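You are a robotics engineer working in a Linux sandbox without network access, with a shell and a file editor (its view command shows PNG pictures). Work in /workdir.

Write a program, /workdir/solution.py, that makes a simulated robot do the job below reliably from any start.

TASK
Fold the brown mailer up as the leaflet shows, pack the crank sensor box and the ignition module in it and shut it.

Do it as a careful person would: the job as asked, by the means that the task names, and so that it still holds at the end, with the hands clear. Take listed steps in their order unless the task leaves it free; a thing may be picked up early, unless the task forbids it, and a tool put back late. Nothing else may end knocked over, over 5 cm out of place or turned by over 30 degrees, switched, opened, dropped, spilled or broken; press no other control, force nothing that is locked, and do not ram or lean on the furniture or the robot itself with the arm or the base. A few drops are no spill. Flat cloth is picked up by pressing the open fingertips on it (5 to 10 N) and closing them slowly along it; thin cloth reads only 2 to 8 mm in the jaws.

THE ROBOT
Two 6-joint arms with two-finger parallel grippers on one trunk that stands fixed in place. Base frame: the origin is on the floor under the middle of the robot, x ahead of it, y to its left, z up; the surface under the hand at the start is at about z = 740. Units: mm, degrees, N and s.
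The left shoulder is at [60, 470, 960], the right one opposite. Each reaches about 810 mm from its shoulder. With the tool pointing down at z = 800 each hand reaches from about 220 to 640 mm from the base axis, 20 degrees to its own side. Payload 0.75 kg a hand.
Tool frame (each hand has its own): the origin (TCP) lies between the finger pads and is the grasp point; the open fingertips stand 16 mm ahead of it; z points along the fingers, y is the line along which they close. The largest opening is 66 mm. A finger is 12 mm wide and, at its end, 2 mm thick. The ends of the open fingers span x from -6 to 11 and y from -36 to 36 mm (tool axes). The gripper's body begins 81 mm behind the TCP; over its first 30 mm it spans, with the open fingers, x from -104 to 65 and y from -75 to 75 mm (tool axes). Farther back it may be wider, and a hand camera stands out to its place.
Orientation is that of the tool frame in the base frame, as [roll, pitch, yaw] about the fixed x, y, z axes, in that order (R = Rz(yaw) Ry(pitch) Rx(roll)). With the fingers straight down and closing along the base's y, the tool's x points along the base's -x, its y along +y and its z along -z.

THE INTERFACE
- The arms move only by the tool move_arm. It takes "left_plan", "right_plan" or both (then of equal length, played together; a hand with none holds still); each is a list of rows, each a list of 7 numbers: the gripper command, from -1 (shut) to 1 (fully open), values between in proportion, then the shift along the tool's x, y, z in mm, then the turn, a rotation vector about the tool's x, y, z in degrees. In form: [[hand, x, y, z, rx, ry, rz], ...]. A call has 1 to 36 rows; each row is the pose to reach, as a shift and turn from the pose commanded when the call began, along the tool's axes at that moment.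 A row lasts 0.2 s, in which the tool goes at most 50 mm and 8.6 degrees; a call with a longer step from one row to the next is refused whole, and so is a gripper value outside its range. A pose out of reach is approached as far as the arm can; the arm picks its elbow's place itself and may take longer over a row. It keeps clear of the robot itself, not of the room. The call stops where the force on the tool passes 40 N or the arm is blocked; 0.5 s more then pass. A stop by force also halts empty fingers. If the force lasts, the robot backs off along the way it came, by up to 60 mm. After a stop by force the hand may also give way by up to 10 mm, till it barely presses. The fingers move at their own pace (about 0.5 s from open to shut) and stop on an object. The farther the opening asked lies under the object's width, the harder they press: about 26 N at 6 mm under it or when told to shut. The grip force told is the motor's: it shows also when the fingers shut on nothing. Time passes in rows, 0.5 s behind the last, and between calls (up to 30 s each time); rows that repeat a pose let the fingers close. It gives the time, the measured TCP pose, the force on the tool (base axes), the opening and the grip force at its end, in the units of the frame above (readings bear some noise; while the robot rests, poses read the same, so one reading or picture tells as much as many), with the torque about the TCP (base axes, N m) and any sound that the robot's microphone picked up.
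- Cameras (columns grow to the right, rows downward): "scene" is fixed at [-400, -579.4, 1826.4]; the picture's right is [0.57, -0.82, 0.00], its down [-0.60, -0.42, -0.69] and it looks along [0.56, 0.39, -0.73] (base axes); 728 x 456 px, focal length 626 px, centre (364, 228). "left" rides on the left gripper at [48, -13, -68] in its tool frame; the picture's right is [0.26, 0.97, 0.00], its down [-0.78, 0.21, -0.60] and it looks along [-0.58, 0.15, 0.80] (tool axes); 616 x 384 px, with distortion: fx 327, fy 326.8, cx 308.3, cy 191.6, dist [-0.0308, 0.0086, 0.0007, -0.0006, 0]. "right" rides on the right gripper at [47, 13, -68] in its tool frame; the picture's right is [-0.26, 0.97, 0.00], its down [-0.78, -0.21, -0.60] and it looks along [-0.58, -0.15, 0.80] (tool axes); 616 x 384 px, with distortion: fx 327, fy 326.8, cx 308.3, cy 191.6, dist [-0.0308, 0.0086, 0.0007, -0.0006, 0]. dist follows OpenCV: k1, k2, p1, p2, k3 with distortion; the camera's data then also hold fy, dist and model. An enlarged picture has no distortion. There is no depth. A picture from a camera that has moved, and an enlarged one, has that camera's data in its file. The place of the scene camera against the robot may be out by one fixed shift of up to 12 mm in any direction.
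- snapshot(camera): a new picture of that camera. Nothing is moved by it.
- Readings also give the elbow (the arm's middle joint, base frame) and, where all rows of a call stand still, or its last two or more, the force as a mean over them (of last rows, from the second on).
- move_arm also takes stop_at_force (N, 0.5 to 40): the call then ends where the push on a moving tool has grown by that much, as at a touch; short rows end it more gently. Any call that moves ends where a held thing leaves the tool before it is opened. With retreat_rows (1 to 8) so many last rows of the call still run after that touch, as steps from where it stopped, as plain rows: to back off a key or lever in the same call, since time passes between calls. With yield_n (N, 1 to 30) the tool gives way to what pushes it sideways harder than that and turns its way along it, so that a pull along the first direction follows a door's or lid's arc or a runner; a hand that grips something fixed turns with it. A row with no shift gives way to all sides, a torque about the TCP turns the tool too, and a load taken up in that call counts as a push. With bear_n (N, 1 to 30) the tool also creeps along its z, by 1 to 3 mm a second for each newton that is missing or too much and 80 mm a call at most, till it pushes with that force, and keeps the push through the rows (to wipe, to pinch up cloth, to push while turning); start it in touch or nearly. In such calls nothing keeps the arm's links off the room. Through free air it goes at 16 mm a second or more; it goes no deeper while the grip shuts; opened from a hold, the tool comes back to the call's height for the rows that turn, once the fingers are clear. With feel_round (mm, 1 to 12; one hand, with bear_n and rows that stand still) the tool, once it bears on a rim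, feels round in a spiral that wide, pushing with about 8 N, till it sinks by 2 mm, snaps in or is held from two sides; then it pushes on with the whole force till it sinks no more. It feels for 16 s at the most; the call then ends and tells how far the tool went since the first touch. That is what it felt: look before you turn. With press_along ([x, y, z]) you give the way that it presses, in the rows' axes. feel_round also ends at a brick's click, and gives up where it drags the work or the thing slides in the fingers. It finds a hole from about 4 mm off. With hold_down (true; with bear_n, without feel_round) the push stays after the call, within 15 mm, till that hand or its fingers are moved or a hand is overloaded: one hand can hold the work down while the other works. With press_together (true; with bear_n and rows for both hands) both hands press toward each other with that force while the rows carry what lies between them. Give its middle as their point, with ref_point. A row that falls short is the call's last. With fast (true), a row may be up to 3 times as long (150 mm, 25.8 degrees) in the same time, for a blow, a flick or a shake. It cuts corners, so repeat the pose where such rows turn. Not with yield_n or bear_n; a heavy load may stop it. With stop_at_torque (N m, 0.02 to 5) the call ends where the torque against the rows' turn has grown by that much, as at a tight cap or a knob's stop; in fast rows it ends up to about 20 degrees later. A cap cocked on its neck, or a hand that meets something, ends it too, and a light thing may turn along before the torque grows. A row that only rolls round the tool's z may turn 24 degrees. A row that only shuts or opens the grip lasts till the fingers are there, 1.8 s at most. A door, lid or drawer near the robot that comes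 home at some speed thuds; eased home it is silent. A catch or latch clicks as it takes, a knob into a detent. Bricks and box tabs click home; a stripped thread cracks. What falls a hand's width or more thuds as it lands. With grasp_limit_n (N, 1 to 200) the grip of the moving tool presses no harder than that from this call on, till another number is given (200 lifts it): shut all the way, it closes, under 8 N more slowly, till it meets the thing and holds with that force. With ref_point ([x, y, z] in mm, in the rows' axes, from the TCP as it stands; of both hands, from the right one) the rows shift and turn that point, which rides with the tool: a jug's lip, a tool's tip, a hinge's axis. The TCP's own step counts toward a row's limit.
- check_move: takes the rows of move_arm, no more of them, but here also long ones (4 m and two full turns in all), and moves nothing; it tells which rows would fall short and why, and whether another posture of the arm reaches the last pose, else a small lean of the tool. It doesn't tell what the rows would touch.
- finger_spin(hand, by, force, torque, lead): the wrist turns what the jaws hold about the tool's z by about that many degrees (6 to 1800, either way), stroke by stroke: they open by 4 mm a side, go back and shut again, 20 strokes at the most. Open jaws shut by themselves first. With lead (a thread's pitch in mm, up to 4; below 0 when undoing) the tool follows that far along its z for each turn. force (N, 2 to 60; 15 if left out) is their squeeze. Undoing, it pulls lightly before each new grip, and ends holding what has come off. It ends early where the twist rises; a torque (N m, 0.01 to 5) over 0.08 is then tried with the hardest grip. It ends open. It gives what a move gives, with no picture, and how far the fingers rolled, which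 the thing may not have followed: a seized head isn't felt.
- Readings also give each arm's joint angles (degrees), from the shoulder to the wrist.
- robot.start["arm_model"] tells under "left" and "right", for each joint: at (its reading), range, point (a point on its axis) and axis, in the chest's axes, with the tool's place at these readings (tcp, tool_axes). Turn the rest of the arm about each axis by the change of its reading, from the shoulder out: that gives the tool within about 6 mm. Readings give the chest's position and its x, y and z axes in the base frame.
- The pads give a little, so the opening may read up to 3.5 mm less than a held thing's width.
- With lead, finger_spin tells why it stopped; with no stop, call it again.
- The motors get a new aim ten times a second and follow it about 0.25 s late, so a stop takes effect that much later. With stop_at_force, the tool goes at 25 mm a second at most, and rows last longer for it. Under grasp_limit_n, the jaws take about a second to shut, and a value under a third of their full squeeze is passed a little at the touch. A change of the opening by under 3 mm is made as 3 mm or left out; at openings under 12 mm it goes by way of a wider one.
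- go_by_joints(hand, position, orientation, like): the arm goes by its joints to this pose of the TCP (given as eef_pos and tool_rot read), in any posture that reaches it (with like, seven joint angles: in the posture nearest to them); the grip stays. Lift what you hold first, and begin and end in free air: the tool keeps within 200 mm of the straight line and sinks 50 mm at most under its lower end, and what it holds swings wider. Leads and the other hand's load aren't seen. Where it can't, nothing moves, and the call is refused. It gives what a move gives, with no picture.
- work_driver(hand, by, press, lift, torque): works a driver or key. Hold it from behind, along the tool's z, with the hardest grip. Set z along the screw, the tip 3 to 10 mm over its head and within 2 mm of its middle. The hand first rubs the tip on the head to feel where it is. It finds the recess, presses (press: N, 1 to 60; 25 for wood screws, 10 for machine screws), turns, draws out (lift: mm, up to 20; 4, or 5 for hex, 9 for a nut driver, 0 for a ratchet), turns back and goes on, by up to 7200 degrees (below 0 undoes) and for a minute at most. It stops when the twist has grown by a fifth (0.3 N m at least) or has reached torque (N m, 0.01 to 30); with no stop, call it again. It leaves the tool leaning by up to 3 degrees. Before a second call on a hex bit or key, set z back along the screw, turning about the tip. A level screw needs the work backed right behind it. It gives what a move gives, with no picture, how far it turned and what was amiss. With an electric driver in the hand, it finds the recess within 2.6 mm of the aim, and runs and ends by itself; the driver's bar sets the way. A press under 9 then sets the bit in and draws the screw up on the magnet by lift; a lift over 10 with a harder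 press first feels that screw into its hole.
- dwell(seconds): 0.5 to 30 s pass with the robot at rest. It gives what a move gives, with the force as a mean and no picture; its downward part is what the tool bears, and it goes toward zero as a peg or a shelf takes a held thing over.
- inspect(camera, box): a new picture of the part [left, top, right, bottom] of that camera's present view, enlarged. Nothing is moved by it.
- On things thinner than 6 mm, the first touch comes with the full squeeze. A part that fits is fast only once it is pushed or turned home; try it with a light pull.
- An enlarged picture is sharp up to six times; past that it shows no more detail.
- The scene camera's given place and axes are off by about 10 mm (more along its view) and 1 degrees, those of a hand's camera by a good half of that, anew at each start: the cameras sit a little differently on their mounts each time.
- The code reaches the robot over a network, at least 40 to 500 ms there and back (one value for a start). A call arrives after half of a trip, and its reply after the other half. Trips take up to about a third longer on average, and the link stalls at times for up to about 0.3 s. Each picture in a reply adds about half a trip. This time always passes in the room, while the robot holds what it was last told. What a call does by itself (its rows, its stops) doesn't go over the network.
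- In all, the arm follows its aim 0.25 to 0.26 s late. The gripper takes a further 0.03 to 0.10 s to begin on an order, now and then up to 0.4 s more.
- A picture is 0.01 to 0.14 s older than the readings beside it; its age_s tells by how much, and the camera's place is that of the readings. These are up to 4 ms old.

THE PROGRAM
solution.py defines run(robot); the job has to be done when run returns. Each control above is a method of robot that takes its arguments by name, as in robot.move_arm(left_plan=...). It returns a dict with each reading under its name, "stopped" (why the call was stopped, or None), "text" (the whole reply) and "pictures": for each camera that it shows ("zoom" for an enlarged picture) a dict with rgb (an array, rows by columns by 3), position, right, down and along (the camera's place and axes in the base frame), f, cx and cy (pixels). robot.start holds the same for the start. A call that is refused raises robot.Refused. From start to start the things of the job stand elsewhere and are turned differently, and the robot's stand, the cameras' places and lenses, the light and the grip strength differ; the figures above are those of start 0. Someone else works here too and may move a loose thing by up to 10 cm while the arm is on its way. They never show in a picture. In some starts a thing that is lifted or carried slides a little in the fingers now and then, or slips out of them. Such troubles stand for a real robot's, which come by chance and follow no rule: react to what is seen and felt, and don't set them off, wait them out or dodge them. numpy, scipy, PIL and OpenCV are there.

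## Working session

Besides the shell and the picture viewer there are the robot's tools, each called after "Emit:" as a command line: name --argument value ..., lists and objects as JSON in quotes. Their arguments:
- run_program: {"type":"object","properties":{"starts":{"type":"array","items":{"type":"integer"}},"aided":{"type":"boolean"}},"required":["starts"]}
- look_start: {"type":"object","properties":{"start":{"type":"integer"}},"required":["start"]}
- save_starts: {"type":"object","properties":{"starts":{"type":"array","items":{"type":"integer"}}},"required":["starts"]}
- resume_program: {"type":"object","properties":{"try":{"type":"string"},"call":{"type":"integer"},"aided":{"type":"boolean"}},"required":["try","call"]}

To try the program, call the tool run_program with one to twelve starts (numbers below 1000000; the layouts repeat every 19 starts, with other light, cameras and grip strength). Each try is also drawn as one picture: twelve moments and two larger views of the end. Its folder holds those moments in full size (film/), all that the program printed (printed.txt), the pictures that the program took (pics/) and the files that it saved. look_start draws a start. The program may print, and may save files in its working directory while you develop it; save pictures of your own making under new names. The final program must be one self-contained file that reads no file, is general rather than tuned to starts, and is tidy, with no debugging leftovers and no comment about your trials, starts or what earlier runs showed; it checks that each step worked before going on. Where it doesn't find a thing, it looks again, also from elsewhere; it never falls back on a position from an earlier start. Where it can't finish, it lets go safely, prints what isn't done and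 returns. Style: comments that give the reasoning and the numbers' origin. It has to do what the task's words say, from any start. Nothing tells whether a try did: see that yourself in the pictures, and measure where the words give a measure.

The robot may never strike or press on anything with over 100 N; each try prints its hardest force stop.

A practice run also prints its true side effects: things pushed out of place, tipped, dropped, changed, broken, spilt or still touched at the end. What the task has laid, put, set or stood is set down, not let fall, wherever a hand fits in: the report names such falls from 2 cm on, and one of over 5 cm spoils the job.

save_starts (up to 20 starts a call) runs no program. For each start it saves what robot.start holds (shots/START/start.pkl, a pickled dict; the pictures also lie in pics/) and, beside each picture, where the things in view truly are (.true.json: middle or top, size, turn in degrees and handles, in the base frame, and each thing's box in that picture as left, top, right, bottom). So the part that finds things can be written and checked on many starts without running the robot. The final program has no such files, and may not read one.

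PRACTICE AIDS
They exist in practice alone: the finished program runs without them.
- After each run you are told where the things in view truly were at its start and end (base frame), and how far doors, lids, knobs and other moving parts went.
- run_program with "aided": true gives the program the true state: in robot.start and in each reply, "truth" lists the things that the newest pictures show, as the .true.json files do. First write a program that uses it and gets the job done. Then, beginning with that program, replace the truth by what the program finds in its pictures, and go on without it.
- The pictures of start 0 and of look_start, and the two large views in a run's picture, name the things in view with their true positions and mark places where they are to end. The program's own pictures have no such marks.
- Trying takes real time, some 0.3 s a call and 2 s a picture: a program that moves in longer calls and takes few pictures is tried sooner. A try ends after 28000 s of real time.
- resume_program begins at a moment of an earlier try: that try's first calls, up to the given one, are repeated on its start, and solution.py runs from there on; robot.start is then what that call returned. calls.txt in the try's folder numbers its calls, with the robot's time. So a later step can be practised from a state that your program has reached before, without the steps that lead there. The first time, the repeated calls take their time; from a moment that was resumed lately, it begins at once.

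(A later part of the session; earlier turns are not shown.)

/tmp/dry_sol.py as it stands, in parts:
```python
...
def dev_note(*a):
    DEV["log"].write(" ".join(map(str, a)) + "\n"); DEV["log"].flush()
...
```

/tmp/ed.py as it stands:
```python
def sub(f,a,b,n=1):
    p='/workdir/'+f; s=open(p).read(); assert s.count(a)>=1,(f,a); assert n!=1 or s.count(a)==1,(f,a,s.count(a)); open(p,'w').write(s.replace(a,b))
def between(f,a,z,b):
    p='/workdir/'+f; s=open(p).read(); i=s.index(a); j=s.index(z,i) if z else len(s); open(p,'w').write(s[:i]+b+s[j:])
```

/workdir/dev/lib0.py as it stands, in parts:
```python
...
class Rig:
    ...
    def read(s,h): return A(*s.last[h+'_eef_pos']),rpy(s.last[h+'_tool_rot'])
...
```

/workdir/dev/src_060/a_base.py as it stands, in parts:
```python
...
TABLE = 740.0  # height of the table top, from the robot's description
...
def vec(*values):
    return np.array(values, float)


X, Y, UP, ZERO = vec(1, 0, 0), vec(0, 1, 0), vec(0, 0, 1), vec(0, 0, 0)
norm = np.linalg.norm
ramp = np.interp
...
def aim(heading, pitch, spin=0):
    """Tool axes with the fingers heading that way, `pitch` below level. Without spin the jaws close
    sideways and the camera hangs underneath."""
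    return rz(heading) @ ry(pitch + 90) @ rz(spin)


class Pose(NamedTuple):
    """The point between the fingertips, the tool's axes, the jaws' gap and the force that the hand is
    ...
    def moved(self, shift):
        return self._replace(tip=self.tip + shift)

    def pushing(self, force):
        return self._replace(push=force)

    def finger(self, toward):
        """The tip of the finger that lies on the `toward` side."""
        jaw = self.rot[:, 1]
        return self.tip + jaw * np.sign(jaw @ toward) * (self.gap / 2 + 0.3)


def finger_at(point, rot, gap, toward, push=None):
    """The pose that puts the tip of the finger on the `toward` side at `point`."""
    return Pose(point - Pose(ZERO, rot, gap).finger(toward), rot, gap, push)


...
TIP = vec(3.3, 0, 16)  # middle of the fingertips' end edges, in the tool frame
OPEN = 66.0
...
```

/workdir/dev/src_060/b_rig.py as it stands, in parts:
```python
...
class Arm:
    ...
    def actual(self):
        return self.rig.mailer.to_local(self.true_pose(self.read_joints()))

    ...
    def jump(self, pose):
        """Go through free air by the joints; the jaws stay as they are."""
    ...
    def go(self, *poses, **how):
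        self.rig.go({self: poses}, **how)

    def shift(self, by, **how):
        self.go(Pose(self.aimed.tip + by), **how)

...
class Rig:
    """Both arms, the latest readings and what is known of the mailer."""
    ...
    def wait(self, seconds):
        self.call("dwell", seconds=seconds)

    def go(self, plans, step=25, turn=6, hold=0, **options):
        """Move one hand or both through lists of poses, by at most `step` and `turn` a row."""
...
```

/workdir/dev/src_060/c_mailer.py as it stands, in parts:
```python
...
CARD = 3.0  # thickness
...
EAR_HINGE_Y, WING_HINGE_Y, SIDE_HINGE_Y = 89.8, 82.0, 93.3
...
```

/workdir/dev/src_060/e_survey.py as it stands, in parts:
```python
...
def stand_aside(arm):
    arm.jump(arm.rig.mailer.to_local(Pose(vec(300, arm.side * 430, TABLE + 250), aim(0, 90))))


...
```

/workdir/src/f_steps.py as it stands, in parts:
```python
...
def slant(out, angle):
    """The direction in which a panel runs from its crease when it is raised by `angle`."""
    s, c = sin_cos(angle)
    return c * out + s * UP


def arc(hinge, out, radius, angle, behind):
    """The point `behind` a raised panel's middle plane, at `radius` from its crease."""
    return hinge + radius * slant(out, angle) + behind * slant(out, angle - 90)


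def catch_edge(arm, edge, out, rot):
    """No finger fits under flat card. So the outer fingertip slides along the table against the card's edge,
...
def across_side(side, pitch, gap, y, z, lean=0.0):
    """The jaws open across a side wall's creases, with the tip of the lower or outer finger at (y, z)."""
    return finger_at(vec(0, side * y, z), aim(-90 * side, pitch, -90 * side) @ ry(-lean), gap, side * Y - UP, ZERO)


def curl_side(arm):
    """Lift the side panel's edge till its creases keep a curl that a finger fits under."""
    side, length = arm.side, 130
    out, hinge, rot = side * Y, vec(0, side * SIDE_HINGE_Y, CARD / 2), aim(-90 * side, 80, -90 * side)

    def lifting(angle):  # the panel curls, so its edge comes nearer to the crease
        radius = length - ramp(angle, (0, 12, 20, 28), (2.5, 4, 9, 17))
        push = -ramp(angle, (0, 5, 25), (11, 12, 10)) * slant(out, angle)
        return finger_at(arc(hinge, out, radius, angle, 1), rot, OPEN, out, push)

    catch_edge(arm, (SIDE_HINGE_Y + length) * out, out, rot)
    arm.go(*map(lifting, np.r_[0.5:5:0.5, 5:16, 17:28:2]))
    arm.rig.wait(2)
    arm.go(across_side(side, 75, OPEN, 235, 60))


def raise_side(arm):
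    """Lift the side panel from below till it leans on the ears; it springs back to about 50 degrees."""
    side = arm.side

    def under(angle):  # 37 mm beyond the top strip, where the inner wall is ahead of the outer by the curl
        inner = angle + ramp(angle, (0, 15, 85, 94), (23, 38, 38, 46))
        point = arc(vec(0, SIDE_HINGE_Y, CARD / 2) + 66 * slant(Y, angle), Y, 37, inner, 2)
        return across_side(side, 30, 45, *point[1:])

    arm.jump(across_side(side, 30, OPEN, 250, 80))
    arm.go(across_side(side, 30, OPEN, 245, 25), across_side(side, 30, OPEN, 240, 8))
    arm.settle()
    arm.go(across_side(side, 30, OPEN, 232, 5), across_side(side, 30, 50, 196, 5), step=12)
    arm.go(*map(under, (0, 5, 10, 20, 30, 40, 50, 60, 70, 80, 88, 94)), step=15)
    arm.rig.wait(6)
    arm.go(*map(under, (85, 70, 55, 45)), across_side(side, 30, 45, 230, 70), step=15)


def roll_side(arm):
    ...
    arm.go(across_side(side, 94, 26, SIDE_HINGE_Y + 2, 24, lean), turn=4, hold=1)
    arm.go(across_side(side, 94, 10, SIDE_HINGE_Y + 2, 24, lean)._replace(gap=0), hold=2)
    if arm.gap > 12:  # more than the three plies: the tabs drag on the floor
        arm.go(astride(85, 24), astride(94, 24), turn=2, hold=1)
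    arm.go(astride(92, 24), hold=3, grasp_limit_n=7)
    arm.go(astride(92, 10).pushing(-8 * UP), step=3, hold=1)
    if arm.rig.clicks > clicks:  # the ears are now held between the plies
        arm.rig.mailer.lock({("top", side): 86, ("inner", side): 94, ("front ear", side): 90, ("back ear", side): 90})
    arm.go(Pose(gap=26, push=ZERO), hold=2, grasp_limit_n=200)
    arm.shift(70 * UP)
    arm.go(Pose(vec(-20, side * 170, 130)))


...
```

```bash
cd /workdir && cut -c1-120 runs/060_start42/log.txt; python3 dev/mv2.py 060_start42 58 84 l | cut -c1-100
```

```text
CAL 1.6 16 [308.7  35.3 -14.9] off [-5.3 -0.5 -0.4] L [ 0.4 -0.1  0.3  0.7 -0.1 -6.1] R [ 0.1  0.6 -0.9 -0.6  2.9 -1.1]
park ignition module (50, 68s)
  [52] ignit [293.5 401.5  -2. ] 0.82 err [ 3.  -3.1 -0.6] z748
  [55] ignit [246. 379.  -4.] 0.49 err [ 6.7 -0.   0.4] z748
  [59] ignit [217.  365.5  -5. ] 0.66 err [ 2.8 -1.7  0.4] z748
   short 62 ['left hand out of reach, approached as far as the arm can'] ["row 3 (row 3: the arm would meet the robot's 
  [63] ignit [217.  365.5  -5. ] 0.61 err [ 2.8 -1.7  0.4] z748
  [68] ignit [217.  365.5  -5. ] 0.62 err [ 2.8 -1.7  0.4] z748
BLOCKED the ignition module is not in the hand
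  [75] ignit [216.5 365.  354. ] 0.44 err [ 2.3 -2.2 -0.6] z748
  [77] ignit [216.5 365.  355. ] 0.74 err [ 2.3 -2.2  0.4] z748
   short 79 ['left hand out of reach, approached as far as the arm can'] ["row 3 (row 3: the arm would meet the robot's 
  [80] ignit [216.5 366.  355. ] 0.56 err [ 2.3 -1.2  0.4] z748
  [85] ignit [216.5 366.   -5. ] 0.61 err [ 2.3 -1.2  0.4] z748
BLOCKED the ignition module is not in the hand
  [92] ignit [216.5 365.  354. ] 0.45 err [ 2.3 -2.2 -0.6] z748
  [94] ignit [217.5 364.   -5. ] 0.72 err [ 3.3 -3.2  0.4] z748
   short 96 ['left hand out of reach, approached as far as the arm can'] ["row 4 (row 4: the arm would meet the robot's 
  [97] ignit [236.5 364.5  -4. ] 0.54 err [22.3 -2.7  1.4] z748
  [101] ignit [216.5 366.   -5. ] 0.62 err [ 2.3 -1.2  0.4] z748
   short 104 ['left hand out of reach, approached as far as the arm can'] ["row 3 (row 3: the arm would meet the robot's
  [105] ignit [216.5 366.   -5. ] 0.57 err [ 2.3 -1.2  0.4] z748
  [110] ignit [216.5 365.   -5. ] 0.62 err [ 2.3 -2.2  0.4] z748
BLOCKED the ignition module is not in the hand
  [117] ignit [216.5 365.   -5. ] 0.45 err [ 2.3 -2.2  0.4] z748
  [119] ignit [216.5 365.  355. ] 0.74 err [ 2.3 -2.2  0.4] z748
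   short 121 ['left hand out of reach, approached as far as the arm can'] ["row 4 (row 4: the arm would meet the robot's
  [122] ignit [216.5 366.   -5. ] 0.55 err [ 2.3 -1.2  0.4] z748
  [127] ignit [216.5 366.   -5. ] 0.60 err [ 2.3 -1.2  0.4] z748
BLOCKED the ignition module is not in the hand
  [134] ignit [217.5 365.   -5. ] 0.44 err [ 3.3 -2.2  0.4] z748
  [136] ignit [216.5 364.   -5. ] 0.73 err [ 2.3 -3.2  0.4] z748
   short 138 ['left hand out of reach, approached as far as the arm can'] ["row 4 (row 4: the arm would meet the robot's
  [139] ignit [216.5 365.5  -5. ] 0.56 err [ 2.3 -1.7  0.4] z748
  [144] ignit [216.5 365.5  -5. ] 0.64 err [ 2.3 -1.7  0.4] z748
BLOCKED the ignition module is not in the hand
  [151] ignit [216.5 365.  354. ] 0.43 err [ 2.3 -2.2 -0.6] z748
  [153] ignit [216.5 365.  355. ] 0.74 err [ 2.3 -2.2  0.4] z748
FAILED the ignition module could not be put aside
END calls 153 t 193.0 cpu 16 
58 move t78 | l aim -188 309 51 off 0 0 -0 F 1 -0 2 w66  
60 move t80 | l aim -149 316 116 off 0 1 1 F -0 -1 -2 w66  
61 go_b t81 | l aim -149 316 116 off -21 -20 1 F 3 -0 -1 w66  
62 move t82 | l aim -213 289 51 off 12 3 18 F 1 0 1 w66  
64 move t84 | l aim -173 296 26 off 11 3 17 F -2 -0 0 w66  
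65 move t85 | l aim -173 296 26 off 12 2 15 F 2 1 0 w66  
66 move t86 | l aim -173 296 26 off 2 2 12 F 1 -0 -1 w66  
67 move t87 | l aim -173 296 26 off 2 2 12 F 1 1 -0 w66  
69 move t88 | l aim -173 296 6 off 0 2 15 F 1 1 0 w66  
70 move t92 | l aim -173 296 6 off -1 2 13 F 0 -1 1 w0  
71 move t93 | l aim -173 296 18 off -0 2 14 F -1 1 -2 w0  
72 move t95 | l aim -173 296 110 off 6 -1 13 F -1 -1 -1 w0  
73 move t96 | l aim -173 296 110 off 6 -0 13 F -0 -0 -1 w66  
74 go_b t98 | l aim -173 296 110 off 58 -21 189 F -4 1 -2 w66  
76 go_b t100 | l aim -113 275 300 off 37 -142 1 F -3 2 -1 w66  
78 go_b t102 | l aim -75 130 300 off -97 164 -183 F 2 -1 -1 w66  
79 move t104 | l aim -213 288 51 off 11 4 19 F -0 1 1 w66  
81 move t105 | l aim -174 296 26 off 11 4 19 F -1 0 1 w66  
82 move t106 | l aim -174 296 26 off 10 3 16 F -1 1 1 w66  
83 move t107 | l aim -174 296 26 off 2 2 14 F 1 1 -0 w66  
84 move t108 | l aim -174 296 26 off 2 2 14 F 2 -0 1 w66  
```

```bash
cd /workdir && grep -h "short" runs/060_start42/log.txt | head -1; grep -l " short " runs/05[3-9]*/log.txt runs/060*/log.txt; python3 - <<'E'
exec(open('dev/ed.py').read())
between('src/f_steps.py','def curl_side(arm):','def raise_side','''def curl_side(arm):
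    """Lift the side panel's edge till its creases keep a curl that a finger fits under. More than that would
    soften the inner wall's crease, which then would bend before the top one when the wall is rolled in."""
    side, length = arm.side, 130
    out, hinge, rot = side * Y, vec(0, side * SIDE_HINGE_Y, CARD / 2), aim(-90 * side, 80, -90 * side)

    def lifting(angle):  # the panel curls, so its edge comes nearer to the crease
        radius = length - ramp(angle, (0, 12, 30), (2.5, 4, 10))
        push = -ramp(angle, (0, 5), (11, 12)) * slant(out, angle)
        return finger_at(arc(hinge, out, radius, angle, 1), rot, OPEN, out, push)

    def chord():
        return norm((arm.actual.finger(out) - hinge)[1:])

    catch_edge(arm, (SIDE_HINGE_Y + length) * out, out, rot)
    arm.go(*map(lifting, np.arange(0.5, 4.1, 0.5)))
    straight = chord()
    arm.go(*map(lifting, range(5, 13)))
    for angle in np.arange(13.5, 32, 1.5):
        arm.go(lifting(angle))
        if chord() < straight - 6:  # a curl of 35 degrees
            break
    arm.rig.wait(4)
    arm.go(lifting(angle / 2), lifting(angle / 2).moved(15 * out).pushing(ZERO), step=6)
    arm.go(across_side(side, 75, OPEN, 240, 60))


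''')
sub('src/f_steps.py','''    arm.go(Pose(gap=26, push=ZERO), hold=2, grasp_limit_n=200)
    arm.shift(70 * UP)
    arm.go(Pose(vec(-20, side * 170, 130)))''','''    arm.go(Pose(gap=OPEN, push=ZERO), hold=3, grasp_limit_n=200)
    arm.go(Pose(vec(0, side * 105, 30)), Pose(vec(0, side * 105, 100)),  # room for a wall that springs open again
           Pose(vec(-20, side * 170, 130)))''')
E
cat > dev/x_probe.py <<'E'

def run(robot):
    rig = Rig(robot); arm = rig.left
    stand_aside(rig.right); stand_aside(arm)
    shown = False
    for y in (200, 365, 480):
        for yaw in (0, 45, 90, 135, 180, -90):
            for lean in (0, 20):
                line = f"y{y} yaw{yaw} lean{lean}: "
                rot = aim(yaw, 90 + lean * np.sign(np.cos(np.radians(yaw)).round(3)))
                if lean and abs(yaw) == 90: continue
                try: arm.jump(Pose(vec(300, y, 120), rot))
                except Blocked as e: dev_note(line, e); continue
                for x in (180, 200, 220, 240, 260):
                    tcp, r0 = arm.command[:2]
                    rows = [[1.0, *(r0.T @ (vec(x, y, TABLE + z) - rot @ TIP - tcp)).tolist(), 0, 0, 0] for z in (116, 50, 25, 15, 10, 6)]
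                    rep = robot.check_move(left_plan=rows)
                    if not shown: dev_note({k: v for k, v in rep.items() if k != 'truth'}); shown = True
                    line += f" {x}:" + "".join(sorted(set(re.findall(r"row (\d)", rep["text"])))) + ("b" if "body" in rep["text"] else "")
                dev_note(line)
    dev_note({k: v for k, v in rep.items() if k != 'truth'})
E
python3 build.py extra=x_probe
```

```text
   short 62 ['left hand out of reach, approached as far as the arm can'] ["row 3 (row 3: the arm would meet the robot's body; short by 4.0 mm and 0.0 degrees)"]
runs/056_start2/log.txt
runs/057_start2/log.txt
runs/060_start42/log.txt
```

Emit:
run_program --starts '[4]' --aided true

```text
start 4: the program ran to its end; ended at 59 s after 152 calls; force stops 0; side effects: none; picture: runs/061_start4/film.png
truly, at the start (base frame, mm): brown mailer middle [314.0, 37.0, 741.0], turned -104.0 degrees; crank sensor box middle [549.0, -250.0, 749.0], turned 88.0 degrees; brown mailer inside top [318.0, 36.0, 743.0], turned -104.0 degrees; ignition module middle [293.0, 405.0, 748.0], turned -1.0 degrees; brown mailer left inner wall middle [363.0, 225.0, 741.0], turned to 0.0 degrees (shut 90.0, open 0.0); brown mailer right outer wall middle [283.0, -84.0, 741.0], turned to -0.0 degrees (shut 90.0, open 0.0); brown mailer right wall top middle [274.0, -117.0, 741.0], turned to 0.0 degrees (shut 90.0, open 0.0); brown mailer left wall top middle [354.0, 192.0, 741.0], turned to 0.0 degrees (shut 90.0, open 0.0); brown mailer right inner wall middle [266.0, -151.0, 741.0], turned to 0.0 degrees (shut 90.0, open 0.0); brown mailer right front ear middle [204.0, -52.0, 741.0], turned to -0.0 degrees (shut 90.0, open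 0.0); brown mailer right back ear middle [367.0, -94.0, 741.0], turned to 0.0 degrees (shut 90.0, open 0.0); brown mailer left back ear middle [424.0, 127.0, 741.0], turned to 0.0 degrees (shut 90.0, open 0.0); brown mailer left outer wall middle [345.0, 158.0, 741.0], turned to -0.0 degrees (shut 90.0, open 0.0); brown mailer front wall middle [232.0, 59.0, 741.0], turned to 0.0 degrees (shut 90.0, open 0.0); brown mailer back wall middle [397.0, 16.0, 741.0], turned to -0.0 degrees (shut 90.0, open 0.0); brown mailer left lid wing middle [505.0, 97.0, 741.0], turned to 0.0 degrees (shut 90.0, open 0.0)
truly, at the end (base frame, mm): brown mailer middle [314.0, 37.0, 741.0], turned -104.0 degrees; crank sensor box middle [549.0, -250.0, 749.0], turned 88.0 degrees; brown mailer inside top [318.0, 36.0, 743.0], turned -104.0 degrees; ignition module middle [293.0, 405.0, 748.0], turned -1.0 degrees; brown mailer left inner wall middle [363.0, 225.0, 741.0], turned to 0.0 degrees (shut 90.0, open 0.0); brown mailer left wall top middle [354.0, 192.0, 741.0], turned to 0.0 degrees (shut 90.0, open 0.0); brown mailer left front ear middle [261.0, 169.0, 741.0], turned to -0.0 degrees (shut 90.0, open 0.0); brown mailer left outer wall middle [345.0, 158.0, 741.0], turned to -0.0 degrees (shut 90.0, open 0.0); brown mailer right inner wall middle [266.0, -151.0, 741.0], turned to 0.0 degrees (shut 90.0, open 0.0); brown mailer left back ear middle [424.0, 127.0, 741.0], turned to 0.0 degrees (shut 90.0, open 0.0); brown mailer right wall top middle [274.0, -117.0, 741.0], turned to 0.0 degrees (shut 90.0, open 0.0); brown mailer right back ear middle [367.0, -94.0, 741.0], turned to 0.0 degrees (shut 90.0, open 0.0); brown mailer right outer wall middle [283.0, -84.0,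 741.0], turned to -0.0 degrees (shut 90.0, open 0.0); brown mailer front wall middle [232.0, 59.0, 741.0], turned to 0.0 degrees (shut 90.0, open 0.0); brown mailer right lid wing middle [452.0, -107.0, 741.0], turned to 0.0 degrees (shut 90.0, open 0.0); brown mailer left lid wing middle [505.0, 97.0, 741.0], turned to 0.0 degrees (shut 90.0, open 0.0)
truly, parts that move: brown mailer left inner wall turns from 90 (shut) to 0 (open) degrees: 0 at the start, 0 to 0 on the way, 0 at the end; brown mailer right outer wall turns from 90 (shut) to 0 (open) degrees: -0 at the start, -0 to -0 on the way, -0 at the end; brown mailer right wall top turns from 90 (shut) to 0 (open) degrees: 0 at the start, 0 to 0 on the way, 0 at the end; brown mailer left wall top turns from 90 (shut) to 0 (open) degrees: 0 at the start, 0 to 0 on the way, 0 at the end; brown mailer right inner wall turns from 90 (shut) to 0 (open) degrees: 0 at the start, 0 to 0 on the way, 0 at the end; brown mailer right front ear turns from 90 (shut) to 0 (open) degrees: -0 at the start, -0 to -0 on the way, -0 at the end; brown mailer right back ear turns from 90 (shut) to 0 (open) degrees: 0 at the start, 0 to 0 on the way, 0 at the end; brown mailer left back ear turns from 90 (shut) to 0 (open) degrees: 0 at the start, 0 to 0 on the way, 0 at the end
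```

```bash
cd /workdir && cut -c1-900 runs/061*/log.txt
```

```text
{'stopped': None, 'text': "left hand would fall short: row 2, 3, 4, 5, 6 (row 2: the arm would meet the robot's body; short by 48.0 mm and 0.0 degrees; no clear posture reaches the last pose from here)", 'left hand would fall short': "row 2, 3, 4, 5, 6 (row 2: the arm would meet the robot's body; short by 48.0 mm and 0.0 degrees; no clear posture reaches the last pose from here)", 'pictures': {}}
y200 yaw0 lean0:  180:2b 200:3b 220:6b 240: 260:
y200 yaw0 lean20:  180:2b 200: 220: 240: 260:
y200 yaw45 lean0:  180:2b 200:2b 220:2b 240: 260:
y200 yaw45 lean20:  180:2b 200:2b 220:3b 240: 260:
y200 yaw90 lean0:  180:2b 200:2b 220:2b 240:6b 260:
y200 yaw135 lean0:  the left hand cannot reach
y200 yaw135 lean20:  the left hand cannot reach
y200 yaw180 lean0:  180:2b 200:3b 220: 240: 260:
y200 yaw180 lean20:  180:2b 200: 220: 240: 260:
y200 yaw-90 lean0:  180:2b 200:2b 220:2b 240:6b 260:
y365 yaw0 lean0:  180:2b 200:3b 220:6b 240: 260:
y365 yaw0 lean20:  180:2b 200: 220: 240: 260:
y365 yaw45 lean0:  180:2b 200:2b 220:2b 240: 260:
y365 yaw45 lean20:  180:2b 200:2b 220:3b 240: 260:
y365 yaw90 lean0:  180:2b 200:2b 220:2b 240:6b 260:
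y365 yaw135 lean0:  180:2b 200:2b 220:2b 240:3b 260:5b
y365 yaw135 lean20:  the left hand cannot reach
y365 yaw180 lean0:  180:2b 200:2b 220:3b 240:3b 260:
y365 yaw180 lean20:  180:2b 200: 220: 240: 260:
y365 yaw-90 lean0:  180:2b 200:2b 220:2b 240:6b 260:
y480 yaw0 lean0:  180:2b 200:2b 220:2b 240: 260:
y480 yaw0 lean20:  180:2b 200: 220: 240: 260:
y480 yaw45 lean0:  180:1b 200:1b 220:2b 240: 260:
y480 yaw45 lean20:  180:1b 200:2b 220:3b 240: 260:
y480 yaw90 lean0:  180:1b 200:1b 220:2b 240:2b 260:
y480 yaw135 lean0:  180:1b 200:1b 220:2b 240:3b 260:
y480 yaw135 lean20:  180:1b 200:2b 220:3b 240: 260:
y480 yaw180 lean0:  the left hand cannot reach
y480 yaw180 lean20:  the left hand cannot reach
y480 yaw-90 lean0:  180:1b 200:1b 220:2b 240:2b 260:
{'stopped': None, 'text': 'every row is in reach', 'every row is in reach': '', 'pictures': {}}
```

```bash
cd /workdir && ls src dev && wc -l src/*
```

```text
dev:
a2.py
a3.py
a4.py
a5.py
again.sh
clear.py
ctl.py
curl_stats.py
design.py
dry.py
dry2.py
e1.py
e10.py
e11.py
e12.py
e13.py
e14.py
e15.py
e16.py
e17.py
e18.py
e19.py
e2.py
e20.py
e21.py
e22.py
e23.py
e24.py
e25.py
e3.py
e4.py
e5.py
e6.py
e7.py
e8.py
e9.py
ed.py
env.py
flat.py
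hooks.py
kin.py
lib0.py
load.py
model.py
mv.py
mv2.py
ops.py
reach.py
rect.py
roll_stats.py
sol_050.py
src_053
src_054
src_056
src_056b
src_057
src_060
t_all.py
t_cal.py
t_cal2.py
t_cal3.py
tr.py
wing_lid.py
x_curl.py
x_probe.py

src:
a_base.py
b_rig.py
c_mailer.py
d_vision.py
e_survey.py
f_steps.py
g_items.py
h_run.py
  188 src/a_base.py
  234 src/b_rig.py
  140 src/c_mailer.py
  202 src/d_vision.py
  244 src/e_survey.py
  510 src/f_steps.py
  221 src/g_items.py
  159 src/h_run.py
 1898 total
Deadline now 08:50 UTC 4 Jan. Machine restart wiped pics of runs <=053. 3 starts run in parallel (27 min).
Run 053 (12,0,8): 12: wing misread 8 (true 13) -> lifted again to 43 -> front crease failed 3x (blank slid -y). 0: go_by_joints refused after right back ear. 8: both sides CLICKED, but fitter misread the rolled left side.
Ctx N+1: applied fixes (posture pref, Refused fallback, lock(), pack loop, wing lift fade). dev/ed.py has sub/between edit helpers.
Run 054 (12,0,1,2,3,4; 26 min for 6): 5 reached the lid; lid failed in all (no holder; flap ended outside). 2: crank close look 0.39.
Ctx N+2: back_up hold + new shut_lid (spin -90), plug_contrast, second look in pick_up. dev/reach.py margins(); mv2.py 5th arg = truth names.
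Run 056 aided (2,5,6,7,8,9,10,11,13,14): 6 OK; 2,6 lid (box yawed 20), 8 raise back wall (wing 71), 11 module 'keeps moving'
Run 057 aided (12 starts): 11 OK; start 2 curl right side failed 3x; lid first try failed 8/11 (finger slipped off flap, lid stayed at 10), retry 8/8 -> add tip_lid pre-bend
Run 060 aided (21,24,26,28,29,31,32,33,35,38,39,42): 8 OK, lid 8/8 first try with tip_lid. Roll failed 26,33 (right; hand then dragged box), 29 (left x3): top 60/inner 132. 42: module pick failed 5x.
```

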